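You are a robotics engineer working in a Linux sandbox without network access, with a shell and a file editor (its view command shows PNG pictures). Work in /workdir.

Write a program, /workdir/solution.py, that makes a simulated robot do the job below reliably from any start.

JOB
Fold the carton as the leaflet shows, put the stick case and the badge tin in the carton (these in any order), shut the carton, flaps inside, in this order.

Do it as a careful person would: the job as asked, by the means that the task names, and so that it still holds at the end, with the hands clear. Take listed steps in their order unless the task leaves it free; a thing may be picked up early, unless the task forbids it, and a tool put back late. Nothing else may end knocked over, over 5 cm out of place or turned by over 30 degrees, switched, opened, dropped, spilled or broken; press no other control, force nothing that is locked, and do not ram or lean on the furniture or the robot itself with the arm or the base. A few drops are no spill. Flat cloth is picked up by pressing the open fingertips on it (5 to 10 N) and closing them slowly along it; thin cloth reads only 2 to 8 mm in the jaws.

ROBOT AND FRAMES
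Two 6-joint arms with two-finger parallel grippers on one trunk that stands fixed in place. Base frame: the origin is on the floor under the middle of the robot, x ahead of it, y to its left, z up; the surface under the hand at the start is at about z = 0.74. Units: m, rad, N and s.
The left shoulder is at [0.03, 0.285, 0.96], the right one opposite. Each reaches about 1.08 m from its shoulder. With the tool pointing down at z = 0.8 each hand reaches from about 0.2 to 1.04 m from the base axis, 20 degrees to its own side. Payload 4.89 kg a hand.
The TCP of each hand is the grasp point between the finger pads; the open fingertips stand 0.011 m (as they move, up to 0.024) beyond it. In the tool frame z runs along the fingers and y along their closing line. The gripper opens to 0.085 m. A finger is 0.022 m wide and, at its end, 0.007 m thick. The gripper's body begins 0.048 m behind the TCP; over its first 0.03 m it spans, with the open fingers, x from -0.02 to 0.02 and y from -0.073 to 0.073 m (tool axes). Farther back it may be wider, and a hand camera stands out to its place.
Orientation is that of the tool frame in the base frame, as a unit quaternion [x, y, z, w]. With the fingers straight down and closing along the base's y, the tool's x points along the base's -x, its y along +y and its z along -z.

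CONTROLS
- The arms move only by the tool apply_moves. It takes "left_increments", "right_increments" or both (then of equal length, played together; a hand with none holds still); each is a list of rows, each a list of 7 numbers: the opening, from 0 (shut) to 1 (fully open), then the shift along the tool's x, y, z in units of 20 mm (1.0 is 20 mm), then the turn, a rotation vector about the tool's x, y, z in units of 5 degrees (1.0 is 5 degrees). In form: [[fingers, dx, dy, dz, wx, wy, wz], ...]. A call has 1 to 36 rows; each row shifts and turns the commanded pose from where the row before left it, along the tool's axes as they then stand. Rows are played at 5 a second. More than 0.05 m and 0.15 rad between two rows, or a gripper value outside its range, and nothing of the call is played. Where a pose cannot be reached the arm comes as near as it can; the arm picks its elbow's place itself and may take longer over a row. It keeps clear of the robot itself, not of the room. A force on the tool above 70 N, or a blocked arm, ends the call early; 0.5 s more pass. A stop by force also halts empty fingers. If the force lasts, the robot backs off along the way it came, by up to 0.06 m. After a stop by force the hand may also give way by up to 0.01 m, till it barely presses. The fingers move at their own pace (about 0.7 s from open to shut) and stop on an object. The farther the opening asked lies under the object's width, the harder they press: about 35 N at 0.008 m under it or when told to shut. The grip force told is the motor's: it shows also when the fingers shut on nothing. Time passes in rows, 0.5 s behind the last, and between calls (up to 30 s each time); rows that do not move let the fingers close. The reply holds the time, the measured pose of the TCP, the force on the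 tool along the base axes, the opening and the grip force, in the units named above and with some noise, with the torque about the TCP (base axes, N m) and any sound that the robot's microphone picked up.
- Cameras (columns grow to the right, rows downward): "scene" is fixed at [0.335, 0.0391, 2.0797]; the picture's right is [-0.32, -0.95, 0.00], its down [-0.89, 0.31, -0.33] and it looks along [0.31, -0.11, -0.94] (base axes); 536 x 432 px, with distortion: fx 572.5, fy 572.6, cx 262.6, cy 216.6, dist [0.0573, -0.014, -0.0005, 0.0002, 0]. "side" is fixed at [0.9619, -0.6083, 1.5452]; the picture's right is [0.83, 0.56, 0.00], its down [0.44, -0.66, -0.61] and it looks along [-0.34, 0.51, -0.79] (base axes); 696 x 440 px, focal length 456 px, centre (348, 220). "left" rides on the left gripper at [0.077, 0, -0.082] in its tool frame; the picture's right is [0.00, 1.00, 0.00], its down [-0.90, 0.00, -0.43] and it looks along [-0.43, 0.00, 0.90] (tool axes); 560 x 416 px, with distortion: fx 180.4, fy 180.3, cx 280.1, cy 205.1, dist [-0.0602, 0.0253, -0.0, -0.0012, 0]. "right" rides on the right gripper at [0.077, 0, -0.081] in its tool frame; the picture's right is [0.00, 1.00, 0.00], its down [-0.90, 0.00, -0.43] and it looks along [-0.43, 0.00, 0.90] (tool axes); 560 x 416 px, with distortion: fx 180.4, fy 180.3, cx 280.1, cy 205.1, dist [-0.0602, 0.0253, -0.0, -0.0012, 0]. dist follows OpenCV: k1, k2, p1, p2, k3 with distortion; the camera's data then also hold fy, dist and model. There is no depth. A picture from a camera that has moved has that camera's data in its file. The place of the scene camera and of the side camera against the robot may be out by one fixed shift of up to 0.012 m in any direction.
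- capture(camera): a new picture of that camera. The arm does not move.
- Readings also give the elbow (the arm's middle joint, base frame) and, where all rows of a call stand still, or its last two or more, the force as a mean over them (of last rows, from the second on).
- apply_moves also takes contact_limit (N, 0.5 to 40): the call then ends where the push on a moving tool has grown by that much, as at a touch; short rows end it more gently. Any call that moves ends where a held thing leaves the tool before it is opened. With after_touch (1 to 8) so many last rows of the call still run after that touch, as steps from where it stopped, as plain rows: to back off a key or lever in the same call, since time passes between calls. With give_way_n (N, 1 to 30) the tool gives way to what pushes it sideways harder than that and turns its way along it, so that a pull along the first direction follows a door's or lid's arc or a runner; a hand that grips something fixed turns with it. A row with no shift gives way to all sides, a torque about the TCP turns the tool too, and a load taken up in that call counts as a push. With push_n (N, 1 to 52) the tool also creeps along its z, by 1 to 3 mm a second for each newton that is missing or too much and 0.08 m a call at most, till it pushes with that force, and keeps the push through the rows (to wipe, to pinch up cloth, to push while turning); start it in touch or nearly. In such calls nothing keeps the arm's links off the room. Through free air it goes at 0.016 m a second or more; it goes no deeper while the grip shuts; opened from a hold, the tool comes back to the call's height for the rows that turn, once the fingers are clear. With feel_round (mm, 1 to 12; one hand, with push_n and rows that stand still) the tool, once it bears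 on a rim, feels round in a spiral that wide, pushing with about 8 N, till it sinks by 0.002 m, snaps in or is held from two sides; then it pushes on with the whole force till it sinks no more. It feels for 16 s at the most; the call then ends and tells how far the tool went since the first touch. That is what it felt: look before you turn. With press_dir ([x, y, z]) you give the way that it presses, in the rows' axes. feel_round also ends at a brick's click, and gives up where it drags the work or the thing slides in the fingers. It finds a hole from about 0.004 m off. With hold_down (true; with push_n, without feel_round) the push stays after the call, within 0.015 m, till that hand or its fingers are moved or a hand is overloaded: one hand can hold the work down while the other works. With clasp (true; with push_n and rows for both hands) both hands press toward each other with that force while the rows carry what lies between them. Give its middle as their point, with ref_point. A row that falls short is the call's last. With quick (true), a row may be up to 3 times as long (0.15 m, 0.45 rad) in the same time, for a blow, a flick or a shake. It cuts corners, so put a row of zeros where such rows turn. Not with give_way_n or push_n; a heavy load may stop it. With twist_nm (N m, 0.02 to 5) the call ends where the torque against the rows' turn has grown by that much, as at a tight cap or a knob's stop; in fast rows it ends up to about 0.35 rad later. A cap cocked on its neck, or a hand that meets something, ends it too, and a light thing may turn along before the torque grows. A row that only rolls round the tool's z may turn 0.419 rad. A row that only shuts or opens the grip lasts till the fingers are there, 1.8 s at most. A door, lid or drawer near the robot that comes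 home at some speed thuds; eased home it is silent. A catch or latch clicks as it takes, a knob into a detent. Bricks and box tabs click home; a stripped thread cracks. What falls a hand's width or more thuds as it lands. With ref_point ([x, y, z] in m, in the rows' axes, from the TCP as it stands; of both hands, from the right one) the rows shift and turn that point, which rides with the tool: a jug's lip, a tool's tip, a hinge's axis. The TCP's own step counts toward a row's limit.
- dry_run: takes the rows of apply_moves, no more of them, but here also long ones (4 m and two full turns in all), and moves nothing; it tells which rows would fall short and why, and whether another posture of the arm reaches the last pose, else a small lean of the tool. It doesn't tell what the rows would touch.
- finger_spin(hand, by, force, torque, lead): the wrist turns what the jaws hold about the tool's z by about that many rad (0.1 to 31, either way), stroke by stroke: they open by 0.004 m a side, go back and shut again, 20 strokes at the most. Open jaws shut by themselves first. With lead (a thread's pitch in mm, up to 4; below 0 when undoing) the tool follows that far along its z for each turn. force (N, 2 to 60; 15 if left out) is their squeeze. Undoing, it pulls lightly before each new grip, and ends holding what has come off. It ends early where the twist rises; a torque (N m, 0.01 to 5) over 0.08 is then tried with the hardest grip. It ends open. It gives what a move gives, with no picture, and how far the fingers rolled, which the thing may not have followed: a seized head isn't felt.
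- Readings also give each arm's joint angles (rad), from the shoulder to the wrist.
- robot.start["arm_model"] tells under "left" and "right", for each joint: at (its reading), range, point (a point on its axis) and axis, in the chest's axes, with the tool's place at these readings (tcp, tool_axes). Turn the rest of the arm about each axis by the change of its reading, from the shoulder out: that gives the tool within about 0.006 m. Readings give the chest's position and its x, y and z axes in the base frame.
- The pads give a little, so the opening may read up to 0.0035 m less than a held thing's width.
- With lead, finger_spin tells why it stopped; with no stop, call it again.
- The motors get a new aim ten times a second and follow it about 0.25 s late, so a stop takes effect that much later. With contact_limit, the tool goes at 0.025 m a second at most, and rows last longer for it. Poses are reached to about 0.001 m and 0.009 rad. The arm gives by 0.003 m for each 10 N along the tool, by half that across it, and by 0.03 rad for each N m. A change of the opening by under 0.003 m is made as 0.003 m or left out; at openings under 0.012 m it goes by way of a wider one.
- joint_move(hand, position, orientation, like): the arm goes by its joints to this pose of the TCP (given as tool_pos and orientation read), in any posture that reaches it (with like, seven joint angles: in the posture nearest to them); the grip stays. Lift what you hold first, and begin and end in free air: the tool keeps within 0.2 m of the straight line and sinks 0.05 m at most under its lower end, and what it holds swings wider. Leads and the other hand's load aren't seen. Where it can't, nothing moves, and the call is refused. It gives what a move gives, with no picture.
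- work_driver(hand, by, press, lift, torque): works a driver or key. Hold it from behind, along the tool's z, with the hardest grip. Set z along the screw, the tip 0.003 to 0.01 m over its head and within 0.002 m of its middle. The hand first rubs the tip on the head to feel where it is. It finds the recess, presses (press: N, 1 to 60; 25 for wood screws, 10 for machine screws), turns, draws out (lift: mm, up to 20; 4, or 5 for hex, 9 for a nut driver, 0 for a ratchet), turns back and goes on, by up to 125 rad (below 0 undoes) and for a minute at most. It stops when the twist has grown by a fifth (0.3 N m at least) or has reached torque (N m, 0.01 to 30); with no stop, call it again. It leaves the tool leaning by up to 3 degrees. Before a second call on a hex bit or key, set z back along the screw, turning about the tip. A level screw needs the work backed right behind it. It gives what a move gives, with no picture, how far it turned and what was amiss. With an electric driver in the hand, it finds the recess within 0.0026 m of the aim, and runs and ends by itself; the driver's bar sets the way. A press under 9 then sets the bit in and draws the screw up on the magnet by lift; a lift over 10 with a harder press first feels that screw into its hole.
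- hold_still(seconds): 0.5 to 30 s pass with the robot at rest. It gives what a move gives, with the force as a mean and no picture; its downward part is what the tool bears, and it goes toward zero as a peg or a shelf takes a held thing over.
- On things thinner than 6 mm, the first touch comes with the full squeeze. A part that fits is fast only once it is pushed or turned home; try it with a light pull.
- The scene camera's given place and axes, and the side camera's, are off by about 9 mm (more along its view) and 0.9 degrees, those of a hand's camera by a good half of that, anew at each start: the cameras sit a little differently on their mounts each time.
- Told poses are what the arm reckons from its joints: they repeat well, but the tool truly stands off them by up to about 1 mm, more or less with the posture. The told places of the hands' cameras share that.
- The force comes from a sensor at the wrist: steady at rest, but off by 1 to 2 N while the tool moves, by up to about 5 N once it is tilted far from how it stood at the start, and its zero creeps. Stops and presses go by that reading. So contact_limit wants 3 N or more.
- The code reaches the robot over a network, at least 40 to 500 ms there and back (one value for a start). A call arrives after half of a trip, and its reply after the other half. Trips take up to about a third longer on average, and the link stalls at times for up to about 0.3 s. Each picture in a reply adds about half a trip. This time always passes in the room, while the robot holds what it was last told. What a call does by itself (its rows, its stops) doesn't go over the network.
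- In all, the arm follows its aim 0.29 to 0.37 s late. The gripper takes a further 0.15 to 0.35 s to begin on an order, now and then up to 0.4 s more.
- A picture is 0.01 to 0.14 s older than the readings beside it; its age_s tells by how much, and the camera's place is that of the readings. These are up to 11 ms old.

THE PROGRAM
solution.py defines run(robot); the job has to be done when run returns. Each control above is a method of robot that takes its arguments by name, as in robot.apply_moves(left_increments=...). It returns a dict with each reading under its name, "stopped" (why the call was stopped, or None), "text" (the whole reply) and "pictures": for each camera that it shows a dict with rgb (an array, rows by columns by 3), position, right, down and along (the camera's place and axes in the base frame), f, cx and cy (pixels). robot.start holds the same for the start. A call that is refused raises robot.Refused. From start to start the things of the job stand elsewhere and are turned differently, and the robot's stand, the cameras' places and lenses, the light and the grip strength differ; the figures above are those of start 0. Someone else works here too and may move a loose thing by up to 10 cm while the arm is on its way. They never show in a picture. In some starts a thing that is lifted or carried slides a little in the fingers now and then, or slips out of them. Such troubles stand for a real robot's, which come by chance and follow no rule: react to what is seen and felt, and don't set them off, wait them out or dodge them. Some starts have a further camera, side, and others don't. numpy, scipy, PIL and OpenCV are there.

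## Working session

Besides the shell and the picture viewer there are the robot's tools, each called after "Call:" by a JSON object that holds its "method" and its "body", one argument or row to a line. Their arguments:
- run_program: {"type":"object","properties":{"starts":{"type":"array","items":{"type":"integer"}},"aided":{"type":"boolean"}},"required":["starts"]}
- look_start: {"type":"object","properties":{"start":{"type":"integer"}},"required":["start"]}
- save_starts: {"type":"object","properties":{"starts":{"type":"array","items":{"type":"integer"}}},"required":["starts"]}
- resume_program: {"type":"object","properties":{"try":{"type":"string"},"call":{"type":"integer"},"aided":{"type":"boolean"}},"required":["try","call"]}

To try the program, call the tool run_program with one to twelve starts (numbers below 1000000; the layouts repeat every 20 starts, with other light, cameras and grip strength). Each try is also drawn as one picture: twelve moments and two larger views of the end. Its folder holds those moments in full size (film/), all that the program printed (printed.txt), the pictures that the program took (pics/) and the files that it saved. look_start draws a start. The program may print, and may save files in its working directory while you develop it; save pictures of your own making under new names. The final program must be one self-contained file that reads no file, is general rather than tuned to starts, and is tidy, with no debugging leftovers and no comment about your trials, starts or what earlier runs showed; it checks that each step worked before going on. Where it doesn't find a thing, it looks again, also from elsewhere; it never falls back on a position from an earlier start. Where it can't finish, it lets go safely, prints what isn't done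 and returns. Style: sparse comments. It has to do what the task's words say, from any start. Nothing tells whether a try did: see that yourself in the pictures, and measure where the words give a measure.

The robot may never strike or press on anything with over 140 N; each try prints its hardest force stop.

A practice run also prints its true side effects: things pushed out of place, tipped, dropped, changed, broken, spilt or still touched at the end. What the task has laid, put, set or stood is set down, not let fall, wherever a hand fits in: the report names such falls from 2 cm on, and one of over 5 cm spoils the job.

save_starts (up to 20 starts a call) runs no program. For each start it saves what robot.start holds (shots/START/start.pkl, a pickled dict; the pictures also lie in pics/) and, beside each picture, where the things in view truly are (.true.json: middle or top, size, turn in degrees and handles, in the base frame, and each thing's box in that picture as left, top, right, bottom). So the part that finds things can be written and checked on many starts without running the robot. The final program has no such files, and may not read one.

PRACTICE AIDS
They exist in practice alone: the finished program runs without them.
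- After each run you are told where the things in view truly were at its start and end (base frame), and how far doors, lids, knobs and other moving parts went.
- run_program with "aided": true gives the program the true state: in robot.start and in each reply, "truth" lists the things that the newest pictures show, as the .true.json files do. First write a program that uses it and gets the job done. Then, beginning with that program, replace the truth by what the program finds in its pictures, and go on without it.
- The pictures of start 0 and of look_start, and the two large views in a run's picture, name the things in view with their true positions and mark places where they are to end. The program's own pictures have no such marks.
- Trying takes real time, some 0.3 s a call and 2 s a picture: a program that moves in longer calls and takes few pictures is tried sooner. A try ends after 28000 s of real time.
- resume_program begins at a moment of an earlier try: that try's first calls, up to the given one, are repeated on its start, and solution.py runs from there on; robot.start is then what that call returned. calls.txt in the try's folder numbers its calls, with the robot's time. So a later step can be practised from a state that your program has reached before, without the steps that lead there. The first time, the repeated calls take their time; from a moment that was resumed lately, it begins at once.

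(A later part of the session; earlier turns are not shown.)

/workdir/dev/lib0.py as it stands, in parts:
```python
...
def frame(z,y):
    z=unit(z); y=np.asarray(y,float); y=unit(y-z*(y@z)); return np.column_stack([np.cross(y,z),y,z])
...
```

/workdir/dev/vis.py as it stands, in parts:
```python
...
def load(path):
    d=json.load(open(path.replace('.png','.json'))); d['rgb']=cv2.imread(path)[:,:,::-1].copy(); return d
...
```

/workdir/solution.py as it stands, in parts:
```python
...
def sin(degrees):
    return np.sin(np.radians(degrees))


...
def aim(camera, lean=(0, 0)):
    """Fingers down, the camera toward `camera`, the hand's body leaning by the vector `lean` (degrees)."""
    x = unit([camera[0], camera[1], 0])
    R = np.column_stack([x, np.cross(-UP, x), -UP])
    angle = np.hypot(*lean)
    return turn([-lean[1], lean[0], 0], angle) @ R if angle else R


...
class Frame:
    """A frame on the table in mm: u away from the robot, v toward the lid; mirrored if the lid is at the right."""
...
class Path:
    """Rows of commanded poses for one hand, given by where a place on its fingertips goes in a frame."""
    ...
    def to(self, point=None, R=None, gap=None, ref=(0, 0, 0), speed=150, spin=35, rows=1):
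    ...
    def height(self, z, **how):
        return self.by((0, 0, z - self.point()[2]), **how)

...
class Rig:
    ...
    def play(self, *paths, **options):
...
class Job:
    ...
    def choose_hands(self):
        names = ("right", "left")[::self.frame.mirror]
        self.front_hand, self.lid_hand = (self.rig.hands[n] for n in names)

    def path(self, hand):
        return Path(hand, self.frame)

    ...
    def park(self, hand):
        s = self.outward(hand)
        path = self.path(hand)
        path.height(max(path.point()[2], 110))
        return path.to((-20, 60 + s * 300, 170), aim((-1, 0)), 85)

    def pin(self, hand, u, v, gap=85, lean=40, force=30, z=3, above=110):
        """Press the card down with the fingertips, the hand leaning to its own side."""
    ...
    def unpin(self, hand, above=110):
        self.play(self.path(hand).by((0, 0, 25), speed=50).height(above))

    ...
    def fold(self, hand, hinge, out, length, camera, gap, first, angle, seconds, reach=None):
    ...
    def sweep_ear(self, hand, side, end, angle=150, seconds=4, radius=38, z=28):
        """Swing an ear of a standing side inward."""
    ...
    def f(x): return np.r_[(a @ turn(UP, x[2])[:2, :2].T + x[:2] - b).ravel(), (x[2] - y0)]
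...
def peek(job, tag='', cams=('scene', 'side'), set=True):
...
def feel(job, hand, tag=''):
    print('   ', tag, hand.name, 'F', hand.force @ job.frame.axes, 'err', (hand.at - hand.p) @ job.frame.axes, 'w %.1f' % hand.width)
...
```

```bash
cd /workdir && ls && cat mk && cat dev/motion.py
```

```text
__pycache__
dev
geo.py
mk
pics
runs
shots
solution.py
start0
summ.py
#!/bin/sh
cd /workdir; cat dev/motion.py $(ls dev/vision.py 2>/dev/null) dev/steps.py dev/aid.py dev/$1 > solution.py; python3 -m py_compile solution.py
import re

import cv2
import numpy as np
from scipy.optimize import least_squares
from scipy.spatial.transform import Rotation

UP = np.array([0.0, 0.0, 1.0])


class Failed(Exception):
    pass


def unit(v):
    v = np.asarray(v, float)
    return v / np.linalg.norm(v)


def turn(axis, degrees):
    return Rotation.from_rotvec(unit(axis) * np.radians(degrees)).as_matrix()


def sin(degrees):
    return np.sin(np.radians(degrees))


def cos(degrees):
    return np.cos(np.radians(degrees))


def aim(camera, lean=(0, 0)):
    """Fingers down, the camera toward `camera`, the hand's body leaning by the vector `lean` (degrees)."""
    x = unit([camera[0], camera[1], 0])
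    R = np.column_stack([x, np.cross(-UP, x), -UP])
    angle = np.hypot(*lean)
    return turn([-lean[1], lean[0], 0], angle) @ R if angle else R


def tip_reach(gap):
    """How far the fingertips stand beyond the TCP at this gap (mm)."""
    return np.sqrt(55.0 ** 2 - (gap / 2 - 6.5) ** 2) - 30.7


def corners(gap):
    """The fingertips' corners in the tool frame, from the middle between the tips (mm)."""
    return np.array([[x, s * (gap / 2 + y), 0] for x in (-11, 11) for s in (-1, 1) for y in (0, 7)])


def corner(R, gap, toward):
    """The place on the fingertips' ends that lies farthest along `toward`."""
    c = corners(gap)
    reach = c @ R.T @ unit(toward)
    return c[reach > reach.max() - 0.05].mean(0)


class Frame:
    """A frame on the table in mm: u away from the robot, v toward the lid; mirrored if the lid is at the right."""

    def __init__(self, origin, yaw, mirror=1):
        self.origin, self.yaw, self.mirror = np.array(origin, float), yaw, mirror
        self.axes = turn(UP, yaw) @ np.diag([1.0, mirror, 1.0])

    def world(self, points):
        return self.origin + np.asarray(points, float) @ self.axes.T

    def local(self, points):
        return (np.asarray(points, float) - self.origin) @ self.axes

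    def world_turn(self, R):
        return self.axes @ R @ np.diag([1.0, self.mirror, 1.0])

    def local_turn(self, R):
        return self.axes.T @ R @ np.diag([1.0, self.mirror, 1.0])


BASE = Frame((0, 0, 0), 0)


class Hand:
    """One hand's commanded and measured state (mm, base frame)."""

    def __init__(self, name, reply):
        self.name = name
        self.read(reply)
        self.p, self.R, self.gap = self.at, self.axes, min(self.width, 85.0)

    def read(self, reply):
        self.at = np.array(reply[self.name + "_tool_pos"], float) * 1000
        self.axes = Rotation.from_quat(reply[self.name + "_orientation"]).as_matrix()
        self.force = np.array(reply[self.name + "_ft_force"], float)
        self.width = reply[self.name + "_grip_width"] * 1000

    def tip(self):
        return self.p + self.R[:, 2] * tip_reach(self.gap)


class Path:
    """Rows of commanded poses for one hand, given by where a place on its fingertips goes in a frame."""

    def __init__(self, hand, frame):
        self.hand, self.frame, self.rows = hand, frame, []
        self.p, self.R, self.gap = frame.local(hand.p), frame.local_turn(hand.R), hand.gap

    def point(self, ref=(0, 0, 0)):
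        return self.p + self.R @ (np.array(ref, float) + (0, 0, tip_reach(self.gap)))

    def to(self, point=None, R=None, gap=None, ref=(0, 0, 0), speed=150, spin=35, rows=1):
        start, R0, gap0 = self.point(ref), self.R, self.gap
        point = start if point is None else np.array(point, float)
        R = R0 if R is None else R
        gap = gap0 if gap is None else gap
        w = Rotation.from_matrix(R0.T @ R).as_rotvec()
        n = int(np.ceil(max(rows, np.linalg.norm(point - start) / speed * 5, np.degrees(np.linalg.norm(w)) / spin * 5)))
        for k in np.arange(1, n + 1) / n:
            self.R = R0 @ Rotation.from_rotvec(w * k).as_matrix()
            self.gap = gap0 + (gap - gap0) * k
            self.p = start + (point - start) * k - self.R @ (np.array(ref, float) + (0, 0, tip_reach(self.gap)))
            self.rows.append((self.frame.world(self.p), self.frame.world_turn(self.R), self.gap))
        return self

    def by(self, shift, **how):
        return self.to(self.point() + shift, **how)

    def height(self, z, **how):
        return self.by((0, 0, z - self.point()[2]), **how)

    def wait(self, seconds):
        return self.to(rows=round(seconds * 5))


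class Rig:
    def __init__(self, robot):
        self.robot = robot
        self.hands = {name: Hand(name, robot.start) for name in ("left", "right")}

    def read(self, reply):
        self.reply = reply
        for hand in self.hands.values():
            hand.read(reply)

    def hold(self, seconds):
        self.read(self.robot.hold_still(seconds=seconds))

    @staticmethod
    def increments(hand, rows):
        p, R, out = hand.p, hand.R, []
        for q, Q, gap in rows:
            w = np.degrees(Rotation.from_matrix(R.T @ Q).as_rotvec())
            out.append([float(v) for v in (np.clip(gap / 85, 0, 1), *(R.T @ (q - p) / 20), *(w / 5))])
            p, R = q, Q
        return out

    def play(self, *paths, **options):
        n = max(len(path.rows) for path in paths)
        todo = {path.hand: path.rows + path.rows[-1:] * (n - len(path.rows)) for path in paths if path.rows}
        done = 0
        while done < n:
            part = {hand: rows[done:done + 36] for hand, rows in todo.items()}
            self.read(self.robot.apply_moves(**{h.name + "_increments": self.increments(h, r) for h, r in part.items()}, **options))
            stopped = self.reply["stopped"]
            if not stopped:
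                for hand, rows in part.items():
                    hand.p, hand.R, hand.gap = rows[-1]
                done += 36
                continue
            print("STOP", stopped)
            row = re.search(r"row (\d+)", stopped)
            row = int(row.group(1)) if row else 1
            for hand, rows in part.items():
                hand.p, hand.R, hand.gap = hand.at, hand.axes, rows[min(row, len(rows)) - 1][2]
            if "held thing" not in stopped:
                return stopped
            done += row
        for hand in todo:
            if np.linalg.norm(hand.at - hand.p) > 3 + np.linalg.norm(hand.force):
                print("SHORT", hand.name, hand.at - hand.p, hand.force)
                hand.p, hand.R = hand.at, hand.axes
                return "short"
        return None
```

```bash
cd /workdir && cat dev/steps.py && cat dev/aid.py && cat dev/x1.py
```

```text
class Job:
    def __init__(self, robot):
        self.rig = Rig(robot)
        self.rig.read(robot.start)
        self.play = self.rig.play

    def choose_hands(self):
        names = ("right", "left")[::self.frame.mirror]
        self.front_hand, self.lid_hand = (self.rig.hands[n] for n in names)

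    def path(self, hand):
        return Path(hand, self.frame)

    def outward(self, hand):
        return 1 if hand is self.lid_hand else -1

    def park(self, hand):
        s = self.outward(hand)
        path = self.path(hand)
        path.height(max(path.point()[2], 110))
        return path.to((-20, 60 + s * 300, 170), aim((-1, 0)), 85)

    def pin(self, hand, u, v, gap=85, lean=40, force=30, z=3, above=110):
        """Press the card down with the fingertips, the hand leaning to its own side."""
        s = self.outward(hand)
        R = aim((0, -s), (0, s * lean))
        low = corner(R, gap, -UP)
        path = self.path(hand)
        path.height(max(path.point()[2], above))
        path.to((u, v + s * 10, above), R, gap, low).to((u, v, z + 8), ref=low, speed=100)
        self.play(path.to((u, v, z - force / 2.3), ref=low, speed=25))

    def unpin(self, hand, above=110):
        self.play(self.path(hand).by((0, 0, 25), speed=50).height(above))

    def pry(self, hand, edge, out, camera, gap, first, lift=8, push=5, above=90):
        """Get a finger below a flat panel's edge: the other finger raises it by friction first."""
        out = np.array([*out, 0.0])
        along = np.array([*first, 0.0])
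        edge = np.array([*edge, 0.0])
        half = gap / 2 + 3.5
        level = aim(camera)
        sign = np.sign(level[:, 1] @ along)
        ref = (-11 * np.sign(level[:, 0] @ out), 0, 0)

        def fingers(out1, z1, out2, z2, **how):
            line = out * (out1 - out2) + UP * (z1 - z2)
            y = sign * unit(line + along * np.sqrt(4 * half ** 2 - line @ line))
            x = unit(level[:, 0] - y * (y @ level[:, 0]))
            path.to(edge + out * (out1 + out2) / 2 + UP * (z1 + z2) / 2, np.column_stack([x, y, np.cross(x, y)]), gap, ref, **how)

        path = self.path(hand)
        path.height(max(path.point()[2], above))
        fingers(7, above, 13, above)
        fingers(7, 8, 13, 9)
        fingers(6, -0.5, 12, 1, speed=25)
        fingers(-push, -0.5, 5, 1, speed=15)
        self.play(path); feel(self, hand, 'edge')
        path = self.path(hand)
        fingers(-push, lift, 5, 0.5, speed=8, spin=12)
        fingers(-push, lift, -push, 0.5, speed=12, spin=15)
        fingers(5, lift, -push - 1, 0.5, speed=12, spin=15)
        return path, fingers

    def fold(self, hand, hinge, out, length, camera, gap, first, angle, seconds, reach=None):
        path, fingers = self.pry(hand, np.add(hinge, np.multiply(out, length)), out, camera, gap, first)
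        for a in (20, 30, 40, 50):
            x = length * (cos(a) - 1) - 4
            fingers(x + (6 if a == 20 else 0), length * sin(a) - 9, x, length * sin(a) - 9, speed=25, spin=20)
        r = reach or length - 12
        for a in [*range(65, angle, 12), angle]:
            x = r * cos(a) + 1.5 * sin(a) - length if a > 90 else length * (cos(a) - 1) + 1.5
            z = 1.5 + r * sin(a) - 1.5 * cos(a) if a > 90 else r
            fingers(x, z, x, z, speed=35)
        self.play(path); feel(self, hand, 'fold')
        self.rig.hold(seconds)
        path.rows.clear()
        for a in [*range(angle - 15, 90, -15)]:
            fingers(r * cos(a) - length + 2, 3 + r * sin(a), r * cos(a) - length + 2, 3 + r * sin(a), speed=50)
        fingers(25 - length, r, 25 - length, r, speed=50)
        return path

    def sweep_ear(self, hand, side, end, angle=150, seconds=4, radius=38, z=28):
        """Swing an ear of a standing side inward."""
        R = aim((-1, 0), (0, end * 0))
        path = self.path(hand)
        path.height(max(path.point()[2], 90))

        def place(a):
            along = np.array([-side * sin(a), end * cos(a), 0])
            normal = np.array([side * cos(a), end * sin(a), 0])
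            return np.array([side * 87, end * 73.2, z]) + along * radius + normal * (1.5 + (corners(0) @ R.T @ normal).max())

        path.to(place(-25) + (0, 0, 90 - z), R, 0).to(place(-25), speed=100)
        for a in [*range(0, angle, 15), angle]:
            path.to(place(a), speed=60)
        self.play(path); feel(self, hand, 'ear')
        self.rig.hold(seconds)
        path = self.path(hand)
        for a in range(angle - 20, 60, -20):
            path.to(place(a), speed=80)
        self.play(path.height(90))


np.set_printoptions(precision=1, suppress=True, linewidth=200)
PIV = {'carton left side': (-81.5, 0), 'carton right side': (81.5, 0), 'carton front wall': (0, -76.5), 'carton back wall': (0, 76.5)}
LIDPIV = {'carton lid': (0, 124.6), 'carton lid flap': (0, 267.6), 'carton left lid wing': (-77, 196.3), 'carton right lid wing': (77, 196.3)}
SHORT = {'left side': 'sl', 'right side': 'sr', 'left front ear': 'efl', 'right front ear': 'efr', 'left back ear': 'ebl', 'right back ear': 'ebr', 'front wall': 'fw', 'wall top': 'top', 'inner wall': 'in', 'back wall': 'bw', 'lid': 'lid', 'lid flap': 'flap', 'left lid wing': 'wl', 'right lid wing': 'wr'}
def truth(job, cams=('scene',)):
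    T = {}
    for c in cams:
        for t in job.rig.robot.capture(camera=c).get('truth') or []: T[t['name']] = t
    return T
def true_frame(T):
    a = [(0, 0)]; b = [T['carton']['centre'][:2]]
    flat = all(abs(T.get(n, {}).get('now', 0)) < 2 for n in ('carton back wall', 'carton lid')) and all(T[n]['centre'][2] < 0.745 for n in ('carton lid',) if n in T)
    for n, q in {**PIV, **(LIDPIV if flat else {})}.items():
        if n in T: a.append(q); b.append(T[n]['pivot'][:2])
    a = np.array(a, float); b = np.array(b) * 1000; y0 = T['carton']['yaw']
    def f(x): return np.r_[(a @ turn(UP, x[2])[:2, :2].T + x[:2] - b).ravel(), (x[2] - y0)]
    x = least_squares(f, [*b[0], y0]).x
    if abs(y0) > 90: return Frame((x[0], x[1], 740), (x[2] % 360) - 180, -1)
    return Frame((x[0], x[1], 740), x[2], 1)
def peek(job, tag='', cams=('scene', 'side'), set=True):
    T = truth(job, cams)
    ang = ' '.join('%s=%.0f' % (SHORT[n[7:]], T[n]['now']) for n in ['carton ' + k for k in SHORT] if n in T and abs(T[n]['now']) > 1.5)
    if 'carton' in T:
        f = true_frame(T); job.true = f
        if set: job.frame = f
        print('[%s] t=%.0f' % (tag, job.rig.reply['clock']), ang, '| at', f.origin[:2], round(f.yaw, 1), 'tilt', T['carton']['tilt'])
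    else: print('[%s] no carton' % tag, ang)
    return T
def feel(job, hand, tag=''):
    print('   ', tag, hand.name, 'F', hand.force @ job.frame.axes, 'err', (hand.at - hand.p) @ job.frame.axes, 'w %.1f' % hand.width)
def capsules(gap):
    t = tip_reach(gap); h = gap / 2; f = gap / 85
    knee = (57 + 11 * f, -62 - 26 * f); C = []
    for s in (-1, 1):
        for x in (-6, 6):
            C += [((x, s * (h + 5), t - 5), (x, s * (h + 5), t - 40), 6), ((x, s * (h + 24), t - 52), (x, s * knee[0], knee[1]), 8), ((x, s * knee[0], knee[1]), (x, s * 30, -85), 8), ((x, s * (h + 6), t - 46), (x, s * (h + 24), t - 52), 8)]
        for x in (-13, 13): C += [((x, s * (h + 6), t - 46), (x, s * 13, -72), 7)]
    C += [((0, -15, -72), (0, 15, -72), 26), ((0, 0, -110), (0, 0, -270), 41), ((-44, 0, -95), (-44, 0, -110), 23), ((85, 0, -98), (85, 0, -98), 22), ((35, 0, -122), (75, 0, -103), 10)]
    return C
def cloud(gap):
    P = []
    for a, b, r in capsules(gap):
        a, b = np.array(a, float), np.array(b, float); n = int(np.linalg.norm(b - a) / max(r * 0.7, 5)) + 2
        P += [(*(a + (b - a) * k), r) for k in np.linspace(0, 1, n)]
    return np.array(P)
import functools
cloud = functools.lru_cache(None)(cloud)
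def body(p, R, gap):
    c = cloud(round(gap / 5) * 5); return c[:, :3] @ R.T + p, c[:, 3]
def clearance(a, b):
    (A, ra), (B, rb) = body(*a), body(*b)
    return (np.linalg.norm(A[:, None] - B[None], axis=2) - ra[:, None] - rb[None]).min()
_play = Rig.play
def checked(self, *paths, **o):
    n = max(len(p.rows) for p in paths); rows = {h: [(h.p, h.R, h.gap)] for h in self.hands.values()}
    for p in paths:
        if p.rows: rows[p.hand] = p.rows
    a, b = rows.values()
    d = [clearance(a[min(k, len(a) - 1)], b[min(k, len(b) - 1)]) for k in range(0, n)]
    if min(d) < 10:
        print('    CLEAR %.0f at row %d/%d' % (min(d), np.argmin(d), n))
        if min(d) < -4: raise Failed('hands would collide')
    return _play(self, *paths, **o)
Rig.play = checked
def run(robot):
    j=Job(robot); peek(j,'start'); j.choose_hands(); F,L=j.front_hand,j.lid_hand
    j.play(j.park(F),j.park(L))
    # drag
    R=aim((-1,0))
    j.play(j.path(L).to((0,50,60),R,85).to((0,50,10)).to((0,50,-3),speed=25)); feel(j,L,'press')
    goal=Frame((665,-40*j.frame.mirror,740),0,j.frame.mirror)
    j.play(Path(L,goal).to((0,50,-3),R,speed=40,spin=10)); feel(j,L,'drag')
    j.frame=goal; j.unpin(L); peek(j,'dragged')
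    j.pin(L,10,35); feel(j,L,'pin')
    p=j.fold(F,(-81.5,-35),(-1,0),48.3,(-1,0),56,(0,1),133,10); peek(j,'held',set=False); j.play(p.height(90)); peek(j,'near')
    p=j.fold(F,(81.5,-35),(1,0),48.3,(-1,0),56,(0,1),133,10); peek(j,'held',set=False); j.play(p.height(90)); peek(j,'far')
    j.sweep_ear(F,-1,-1); peek(j,'ear'); j.sweep_ear(F,1,-1); peek(j,'ear')
```

View /workdir/start0/pics/000_side.png

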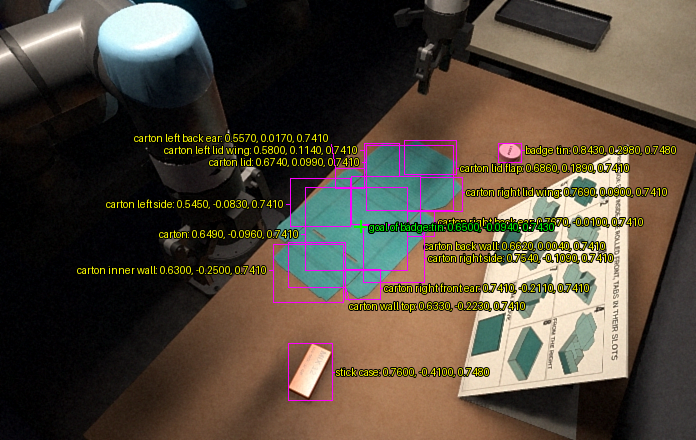

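```bash
cd /workdir && cat dev/kin.py && cat dev/vis.py && ls runs | tail -5 && ls runs/015* && python3 -c "
import pickle,json
s=pickle.load(open('shots/3/start.pkl','rb')); print(s.keys())
T=json.load(open([f for f in __import__('glob').glob('shots/3/pics/*scene.true.json')][0]))
T=T if isinstance(T,list) else T.get('things',T)
for t in T[:4]: print(t)
print([t['name'] for t in T])
"
```

```text
import numpy as np
from scipy.spatial.transform import Rotation as Rot
class Kin:
    def __init__(s,m,chest=(0,0,0.96)):
        k=[0,1,3,4,5,6]
        s.at=np.array(m['at'])[k]; s.rng=np.array(m['range'])[k]
        s.pt=np.array(m['point'])[k]+chest; s.ax=np.array(m['axis'])[k]; s.ax/=np.linalg.norm(s.ax,axis=1)[:,None]
        s.tcp=np.array(m['tcp'])+chest; s.R=Rot.from_matrix(np.array(m['tool_axes']).T).as_matrix()
    def fk(s,q):
        R=np.eye(3); t=np.zeros(3); P=[];A=[]
        for p,a,d in zip(s.pt,s.ax,q-s.at):
            P.append(R@p+t); A.append(R@a)
            K=np.array([[0,-a[2],a[1]],[a[2],0,-a[0]],[-a[1],a[0],0]]); Q=np.eye(3)+np.sin(d)*K+(1-np.cos(d))*K@K
            t=t+R@(p-Q@p); R=R@Q
        return R@s.tcp+t,R@s.R,np.array(P),np.array(A)
    def ik(s,p,R,q=None):
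        q=(s.at if q is None else q).copy()
        for _ in range(60):
            x,X,P,A=s.fk(q); e=np.r_[p-x,0.3*Rot.from_matrix(R@X.T).as_rotvec()]
            if np.linalg.norm(e)<1e-4: break
            J=np.vstack([np.cross(A,x-P).T,0.3*A.T]); d=np.linalg.solve(J.T@J+1e-4*np.eye(6),J.T@e)
            q=np.clip(q+d*min(1,0.3/np.abs(d).max()),s.rng[:,0],s.rng[:,1])
        return q,np.linalg.norm(e)
import numpy as np, cv2, json, glob
def load(path):
    d=json.load(open(path.replace('.png','.json'))); d['rgb']=cv2.imread(path)[:,:,::-1].copy(); return d
def project(pic,P):
    d=np.asarray(P,float)-np.array(pic['position'])
    z=d@np.array(pic['along']); x=d@np.array(pic['right'])/z; y=d@np.array(pic['down'])/z
    k1,k2,p1,p2,k3=pic.get('dist',[0]*5); r=x*x+y*y; s=1+k1*r+k2*r*r+k3*r**3
    u=x*s+2*p1*x*y+p2*(r+2*x*x); v=y*s+p1*(r+2*y*y)+2*p2*x*y
    return np.stack([pic['f']*u+pic['cx'],pic.get('fy',pic['f'])*v+pic['cy']],-1)
def rectify(pic,c,C,ur,vr,res,z=0.0025):
    U,V=np.meshgrid(np.arange(ur[0],ur[1],res),np.arange(vr[1],vr[0],-res))
    P=c+np.stack([U,V,U*0+z],-1)@C.T
    m=project(pic,P).astype(np.float32)
    return cv2.remap(pic['rgb'],m[...,0],m[...,1],cv2.INTER_CUBIC)
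def sheet(ims,out,cols=2,scale=1):
    ims=[cv2.imread(i) if isinstance(i,str) else i for i in ims]
    ims=[cv2.resize(i,None,fx=scale,fy=scale,interpolation=cv2.INTER_CUBIC if scale>1 else cv2.INTER_AREA) for i in ims]
    h=max(i.shape[0] for i in ims); w=max(i.shape[1] for i in ims); rows=(len(ims)+cols-1)//cols
    S=np.zeros((rows*h,cols*w,3),np.uint8)
    for k,i in enumerate(ims): S[k//cols*h:k//cols*h+i.shape[0],k%cols*w:k%cols*w+i.shape[1]]=i
    cv2.imwrite(out,S)
013_start3
014_start14
015_start13
015_start16
015_start3
runs/015_start13:
calls.txt
film
film.png
pics
printed.txt
solution.py

runs/015_start16:
calls.txt
film
film.png
pics
printed.txt
solution.py

runs/015_start3:
calls.txt
film
film.png
pics
printed.txt
solution.py
dict_keys(['stopped', 'text', 'clock', 'left_tool_pos', 'left_orientation', 'left_ft_force', 'left_ft_torque', 'left_grip_width', 'left_gripper_force', 'left_joint angles', 'left_elbow', 'right_tool_pos', 'right_orientation', 'right_ft_force', 'right_ft_torque', 'right_grip_width', 'right_gripper_force', 'right_joint angles', 'right_elbow', 'chest position', 'chest axes', 'pictures', 'arm_model'])
{'name': 'carton', 'centre': [0.708, 0.063, 0.741], 'size': [0.163, 0.153, 0.003], 'yaw': 8.0, 'tilt': 0, 'foot_top_z': [0.74, 0.743], 'box': [221, 191, 292, 263]}
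{'name': 'stick case', 'centre': [0.636, -0.277, 0.748], 'size': [0.088, 0.04, 0.017], 'yaw': -82.0, 'tilt': 0, 'foot_top_z': [0.74, 0.757], 'box': [376, 244, 417, 266]}
{'name': 'carton inside', 'top': [0.708, 0.064, 0.743], 'size': [0.136, 0.116], 'yaw': 8.0}
{'name': 'badge tin', 'centre': [0.768, 0.457, 0.748], 'size': [0.051, 0.051, 0.017], 'yaw': -68.0, 'tilt': 0, 'foot_top_z': [0.74, 0.757], 'box': [84, 190, 107, 208]}
['carton', 'stick case', 'carton inside', 'badge tin', 'carton lid flap', 'carton lid', 'carton left lid wing', 'carton right lid wing', 'carton inner wall', 'carton left front ear', 'carton wall top', 'carton front wall', 'carton back wall', 'carton left back ear', 'carton right back ear', 'carton right front ear']
```

```bash
cd /workdir && cat > dev/fake.py <<'E'
import sys, pickle, glob, json, importlib.util, numpy as np
from scipy.spatial.transform import Rotation as Rot
sys.path.insert(0,'/workdir/dev'); from kin import Kin
class Fake:
    class Refused(Exception): pass
    def __init__(s,n):
        s.start=pickle.load(open(f'/workdir/shots/{n}/start.pkl','rb')); s.r=dict(s.start); s.n=n; s.first=True; s.calls=0
        s.kin={h:Kin(s.start['arm_model'][h]) for h in('left','right')}; s.q={h:s.kin[h].at for h in s.kin}
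    def apply_moves(s,**k):
        s.first=False; s.calls+=1; r=dict(s.r,stopped=None); n=0
        for h in('left','right'):
            rows=k.get(h+'_increments')
            if not rows: continue
            n=len(rows); assert n<=36
            p=np.array(r[h+'_tool_pos']); R=Rot.from_quat(r[h+'_orientation']).as_matrix(); bad=0
            for w in rows:
                assert np.linalg.norm(w[1:4])*.02<=.05 and np.radians(np.linalg.norm(w[4:])*5)<=.15,w
                p=p+R@np.array(w[1:4])*.02; R=R@Rot.from_rotvec(np.radians(np.array(w[4:])*5)).as_matrix()
                s.q[h],e=s.kin[h].ik(p,R,s.q[h]); bad=max(bad,e)
            if bad>1e-3 or s.q[h][2]<0.3 or abs(np.sin(s.q[h][4]))<.25: print('    REACH',h,round(bad*1000),p.round(3),s.q[h].round(1))
            r[h+'_tool_pos']=p; r[h+'_orientation']=Rot.from_matrix(R).as_quat(); r[h+'_grip_width']=w[0]*.085
        r['clock']+=n/5+.8; s.r=r; return r
    def hold_still(s,seconds): s.r['clock']+=seconds; return s.r
    def capture(s,camera):
        if not s.first: return {'truth':[], 'pictures':{camera:s.start['pictures'][camera]}}
        T=json.load(open(glob.glob(f'/workdir/shots/{s.n}/pics/*{camera}.true.json')[0]))
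        return {'truth':T if isinstance(T,list) else T.get('things',T),'pictures':{camera:s.start['pictures'][camera]}}
if __name__=='__main__':
    sp=importlib.util.spec_from_file_location('sol','/workdir/solution.py'); m=importlib.util.module_from_spec(sp); sp.loader.exec_module(m)
    m.feel=lambda *a,**k:None
    for n in sys.argv[1:]: f=Fake(int(n)); m.run(f); print('calls',f.calls,'t',f.r['clock'])
E
cat > dev/x4.py <<'E'
def run(robot):
    j=Job(robot); peek(j,'start'); j.choose_hands(); F,L=j.front_hand,j.lid_hand
    j.play(j.park(F),j.park(L))
    R=aim((-1,0))
    j.play(j.path(L).to((0,50,60),R,85).to((0,50,10)).to((0,50,-3),speed=25))
    goal=Frame((665,-40*j.frame.mirror,740),-6,j.frame.mirror)
    j.play(Path(L,goal).to((0,50,-3),R,speed=40,spin=10))
    j.frame=goal; j.unpin(L); peek(j,'dragged')
    for s,a in ((-1,150),(1,165)):
        j.pin(L,-s*12,52,gap=36,force=35); feel(j,L,'pin')
        p=j.fold(F,(s*81.5,-35),(s,0),48.3,(-1,0),56,(0,1),a,10); peek(j,'held',set=False); feel(j,F); j.play(p.height(90)); peek(j,'side')
    j.sweep_ear(F,-1,-1); peek(j,'ear'); j.sweep_ear(F,1,-1); peek(j,'ear')
E
./mk x4.py && python3 dev/fake.py 3
```

```text
[start] t=0  | at [708.2  62.7] 8.0 tilt 0
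[dragged] no carton 
[held] no carton 
[side] no carton 
    CLEAR 9 at row 4/18
[held] no carton 
[side] no carton 
[ear] no carton 
[ear] no carton 
calls 18 t 100.0
```

Call:
{"method": "run_program", "body": {
  "starts": [3]
}}

```text
start 3: the program crashed; ended at 0 s after 2 calls; force stops 0; side effects: none; picture: runs/016_start3/film.png
truly, at the start (base frame, m): carton middle [0.708, 0.063, 0.741], turned 8.0 degrees; stick case middle [0.636, -0.277, 0.748], turned -82.0 degrees; carton inside top [0.708, 0.064, 0.743], turned 8.0 degrees; badge tin middle [0.768, 0.457, 0.748], turned -68.0 degrees; carton lid flap middle [0.668, 0.347, 0.741], turned to 0.0 degrees (shut 90.0, open 0.0); carton lid middle [0.681, 0.257, 0.741], turned to 0.0 degrees (shut 90.0, open 0.0); carton left lid wing middle [0.586, 0.247, 0.741], turned to 0.0 degrees (shut 90.0, open 0.0); carton right lid wing middle [0.775, 0.273, 0.741], turned to 0.0 degrees (shut 90.0, open 0.0); carton inner wall middle [0.729, -0.091, 0.741], turned to 0.0 degrees (shut 90.0, open 0.0); carton left front ear middle [0.618, -0.053, 0.741], turned to -0.0 degrees (shut 90.0, open 0.0); carton wall top middle [0.726, -0.064, 0.741], turned to -0.0 degrees (shut 90.0, open 0.0); carton front wall middle [0.722, -0.037, 0.741], turned to -0.0 degrees (shut 90.0, open 0.0); carton back wall middle [0.694, 0.162, 0.741], turned to -0.0 degrees (shut 90.0, open 0.0); carton left back ear middle [0.59, 0.147, 0.741], turned to 0.0 degrees (shut 90.0, open 0.0); carton right back ear middle [0.799, 0.176, 0.741], turned to 0.0 degrees (shut 90.0, open 0.0); carton right front ear middle [0.827, -0.024, 0.741], turned to -0.0 degrees (shut 90.0, open 0.0)
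truly, at the end (base frame, m): carton middle [0.708, 0.063, 0.741], turned 8.0 degrees; stick case middle [0.636, -0.277, 0.748], turned -82.0 degrees; carton inside top [0.708, 0.064, 0.743], turned 8.0 degrees; badge tin middle [0.768, 0.457, 0.748], turned -68.0 degrees; carton lid flap middle [0.668, 0.347, 0.741], turned to 0.0 degrees (shut 90.0, open 0.0); carton lid middle [0.681, 0.257, 0.741], turned to 0.0 degrees (shut 90.0, open 0.0); carton left lid wing middle [0.586, 0.247, 0.741], turned to 0.0 degrees (shut 90.0, open 0.0); carton right lid wing middle [0.775, 0.273, 0.741], turned to 0.0 degrees (shut 90.0, open 0.0); carton inner wall middle [0.729, -0.091, 0.741], turned to 0.0 degrees (shut 90.0, open 0.0); carton left front ear middle [0.618, -0.053, 0.741], turned to -0.0 degrees (shut 90.0, open 0.0); carton wall top middle [0.726, -0.064, 0.741], turned to -0.0 degrees (shut 90.0, open 0.0); carton front wall middle [0.722, -0.037, 0.741], turned to -0.0 degrees (shut 90.0, open 0.0); carton back wall middle [0.694, 0.162, 0.741], turned to -0.0 degrees (shut 90.0, open 0.0); carton left back ear middle [0.59, 0.147, 0.741], turned to 0.0 degrees (shut 90.0, open 0.0); carton right back ear middle [0.799, 0.176, 0.741], turned to 0.0 degrees (shut 90.0, open 0.0); carton right front ear middle [0.827, -0.024, 0.741], turned to -0.0 degrees (shut 90.0, open 0.0)
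truly, parts that move: carton lid flap turns from 90 (shut) to 0 (open) degrees: 0 at the start, 0 to 0 on the way, 0 at the end; carton lid turns from 90 (shut) to 0 (open) degrees: 0 at the start, 0 to 0 on the way, 0 at the end; carton left lid wing turns from 90 (shut) to 0 (open) degrees: 0 at the start, 0 to 0 on the way, 0 at the end; carton right lid wing turns from 90 (shut) to 0 (open) degrees: 0 at the start, 0 to 0 on the way, 0 at the end; carton inner wall turns from 90 (shut) to 0 (open) degrees: 0 at the start, 0 to 0 on the way, 0 at the end; carton left front ear turns from 90 (shut) to 0 (open) degrees: -0 at the start, -0 to -0 on the way, -0 at the end; carton wall top turns from 90 (shut) to 0 (open) degrees: -0 at the start, -0 to -0 on the way, -0 at the end; carton front wall turns from 90 (shut) to 0 (open) degrees: -0 at the start, -0 to -0 on the way, -0 at the end
[start] no carton 
Traceback (most recent call last):
  File "solution.py", line 352, in run
    j=Job(robot); peek(j,'start'); j.choose_hands(); F,L=j.front_hand,j.lid_hand
                                   ~~~~~~~~~~~~~~^^
  File "solution.py", line 190, in choose_hands
    names = ("right", "left")[::self.frame.mirror]
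                                ^^^^^^^^^^
AttributeError: 'Job' object has no attribute 'frame'
```

Call:
{"method": "run_program", "body": {
  "starts": [3],
  "aided": true
}}

```text
start 3: the program ran to its end; ended at 105 s after 39 calls; force stops 0; side effects: promo is still touched; picture: runs/017_start3/film.png
truly, at the start (base frame, m): carton middle [0.708, 0.063, 0.741], turned 8.0 degrees; stick case middle [0.636, -0.277, 0.748], turned -82.0 degrees; carton inside top [0.708, 0.064, 0.743], turned 8.0 degrees; badge tin middle [0.768, 0.457, 0.748], turned -68.0 degrees; carton lid flap middle [0.668, 0.347, 0.741], turned to 0.0 degrees (shut 90.0, open 0.0); carton lid middle [0.681, 0.257, 0.741], turned to 0.0 degrees (shut 90.0, open 0.0); carton left lid wing middle [0.586, 0.247, 0.741], turned to 0.0 degrees (shut 90.0, open 0.0); carton right lid wing middle [0.775, 0.273, 0.741], turned to 0.0 degrees (shut 90.0, open 0.0); carton inner wall middle [0.729, -0.091, 0.741], turned to 0.0 degrees (shut 90.0, open 0.0); carton left front ear middle [0.618, -0.053, 0.741], turned to -0.0 degrees (shut 90.0, open 0.0); carton wall top middle [0.726, -0.064, 0.741], turned to -0.0 degrees (shut 90.0, open 0.0); carton front wall middle [0.722, -0.037, 0.741], turned to -0.0 degrees (shut 90.0, open 0.0); carton back wall middle [0.694, 0.162, 0.741], turned to -0.0 degrees (shut 90.0, open 0.0); carton left back ear middle [0.59, 0.147, 0.741], turned to 0.0 degrees (shut 90.0, open 0.0); carton right back ear middle [0.799, 0.176, 0.741], turned to 0.0 degrees (shut 90.0, open 0.0); carton right front ear middle [0.827, -0.024, 0.741], turned to -0.0 degrees (shut 90.0, open 0.0)
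truly, at the end (base frame, m): carton middle [0.675, 0.014, 0.741], turned 3.0 degrees; stick case middle [0.636, -0.277, 0.748], turned -82.0 degrees; carton inside top [0.675, 0.016, 0.743], turned 3.0 degrees; badge tin middle [0.768, 0.457, 0.748], turned -68.0 degrees; carton back wall middle [0.67, 0.115, 0.742], turned to 0.3 degrees (shut 90.0, open 0.0); carton right side middle [0.756, 0.019, 0.766], turned to 92.7 degrees (shut 90.0, open 0.0); carton right front ear middle [0.749, -0.082, 0.765], turned to 24.1 degrees (shut 90.0, open 0.0); carton right back ear middle [0.767, 0.114, 0.766], turned to -37.6 degrees (shut 90.0, open 0.0); carton left side middle [0.57, 0.008, 0.742], turned to 0.2 degrees (shut 90.0, open 0.0); carton left back ear middle [0.564, 0.108, 0.742], turned to 1.7 degrees (shut 90.0, open 0.0); carton wall top middle [0.683, -0.114, 0.742], turned to 1.3 degrees (shut 90.0, open 0.0); carton front wall middle [0.681, -0.087, 0.741], turned to -0.0 degrees (shut 90.0, open 0.0); carton inner wall middle [0.684, -0.141, 0.743], turned to 1.3 degrees (shut 90.0, open 0.0); carton lid middle [0.664, 0.21, 0.742], turned to -0.3 degrees (shut 90.0, open 0.0); carton left front ear middle [0.576, -0.094, 0.742], turned to -0.0 degrees (shut 90.0, open 0.0); carton left lid wing middle [0.569, 0.208, 0.742], turned to 0.1 degrees (shut 90.0, open 0.0)
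truly, parts that move: carton lid flap turns from 90 (shut) to 0 (open) degrees: 0 at the start, 0 to 0 on the way, 0 at the end; carton lid turns from 90 (shut) to 0 (open) degrees: 0 at the start, -0.4 to 0 on the way, -0.3 at the end; carton left lid wing turns from 90 (shut) to 0 (open) degrees: 0 at the start, 0 to 0.1 on the way, 0.1 at the end; carton right lid wing turns from 90 (shut) to 0 (open) degrees: 0 at the start, 0 to 0.2 on the way, 0.2 at the end; carton inner wall turns from 90 (shut) to 0 (open) degrees: 0 at the start, 0 to 3.2 on the way, 1.3 at the end; carton left front ear turns from 90 (shut) to 0 (open) degrees: -0 at the start, -0 to -0 on the way, -0 at the end; carton wall top turns from 90 (shut) to 0 (open) degrees: -0 at the start, -0 to 10.8 on the way, 1.3 at the end; carton front wall turns from 90 (shut) to 0 (open) degrees: -0 at the start, -18.2 to 0.3 on the way, -0 at the end
[start] t=0  | at [708.2  62.7] 8.0 tilt 0
[dragged] t=12  | at [684.2  -7.4] 1.6 tilt 0
    pin left F [-6.6  0.1 32.5] err [ 0.3 -0.1 13.7] w 37.1
    edge right F [-9.2  0.2  3.5] err [-3.3  0.6  0.4] w 56.9
    fold right F [-0.  -0.3  0.6] err [-0.  -0.2  0.1] w 56.6
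[held] t=42  | at [687.5  -7.3] 2.5 tilt 0
     right F [-0.2 -0.4  0.4] err [-0.  -0.2  0.1] w 56.6
[side] t=46  | at [687.5  -7.3] 2.5 tilt 0
STOP stopped in row 4 (left hand): the held thing left the tool; the commanded pose is now the measured one
    pin left F [-6.5 -0.4 33.3] err [ 0.5 -0.6 13.5] w 37.1
    CLEAR 7 at row 4/19
    edge right F [10.   1.  -0.6] err [3.5 0.3 1.1] w 56.6
    fold right F [ 5.7  0.2 15.8] err [3.5 0.4 8.5] w 56.9
[held] t=76 sr=158 efr=-67 ebr=-68 | at [686.8  -7.2] 2.2 tilt 0
     right F [ 2.  -0.1  8.2] err [1.1 0.4 3.6] w 56.6
[side] t=79 sr=94 efr=-37 ebr=-38 | at [686.8  -7.2] 2.2 tilt 0
    ear right F [-0.  -0.1  0.1] err [-0.2 -1.1 -0.1] w 0.0
[ear] t=92 sr=94 efr=-37 ebr=-38 | at [687.2  -7.2] 2.2 tilt 0
    ear right F [ 19.1 -42.6  16. ] err [  9.3 -17.3   9.4] w 0.0
[ear] t=105 sr=93 efr=24 ebl=2 ebr=-38 | at [675.4  14. ] 3.4 tilt 0
```

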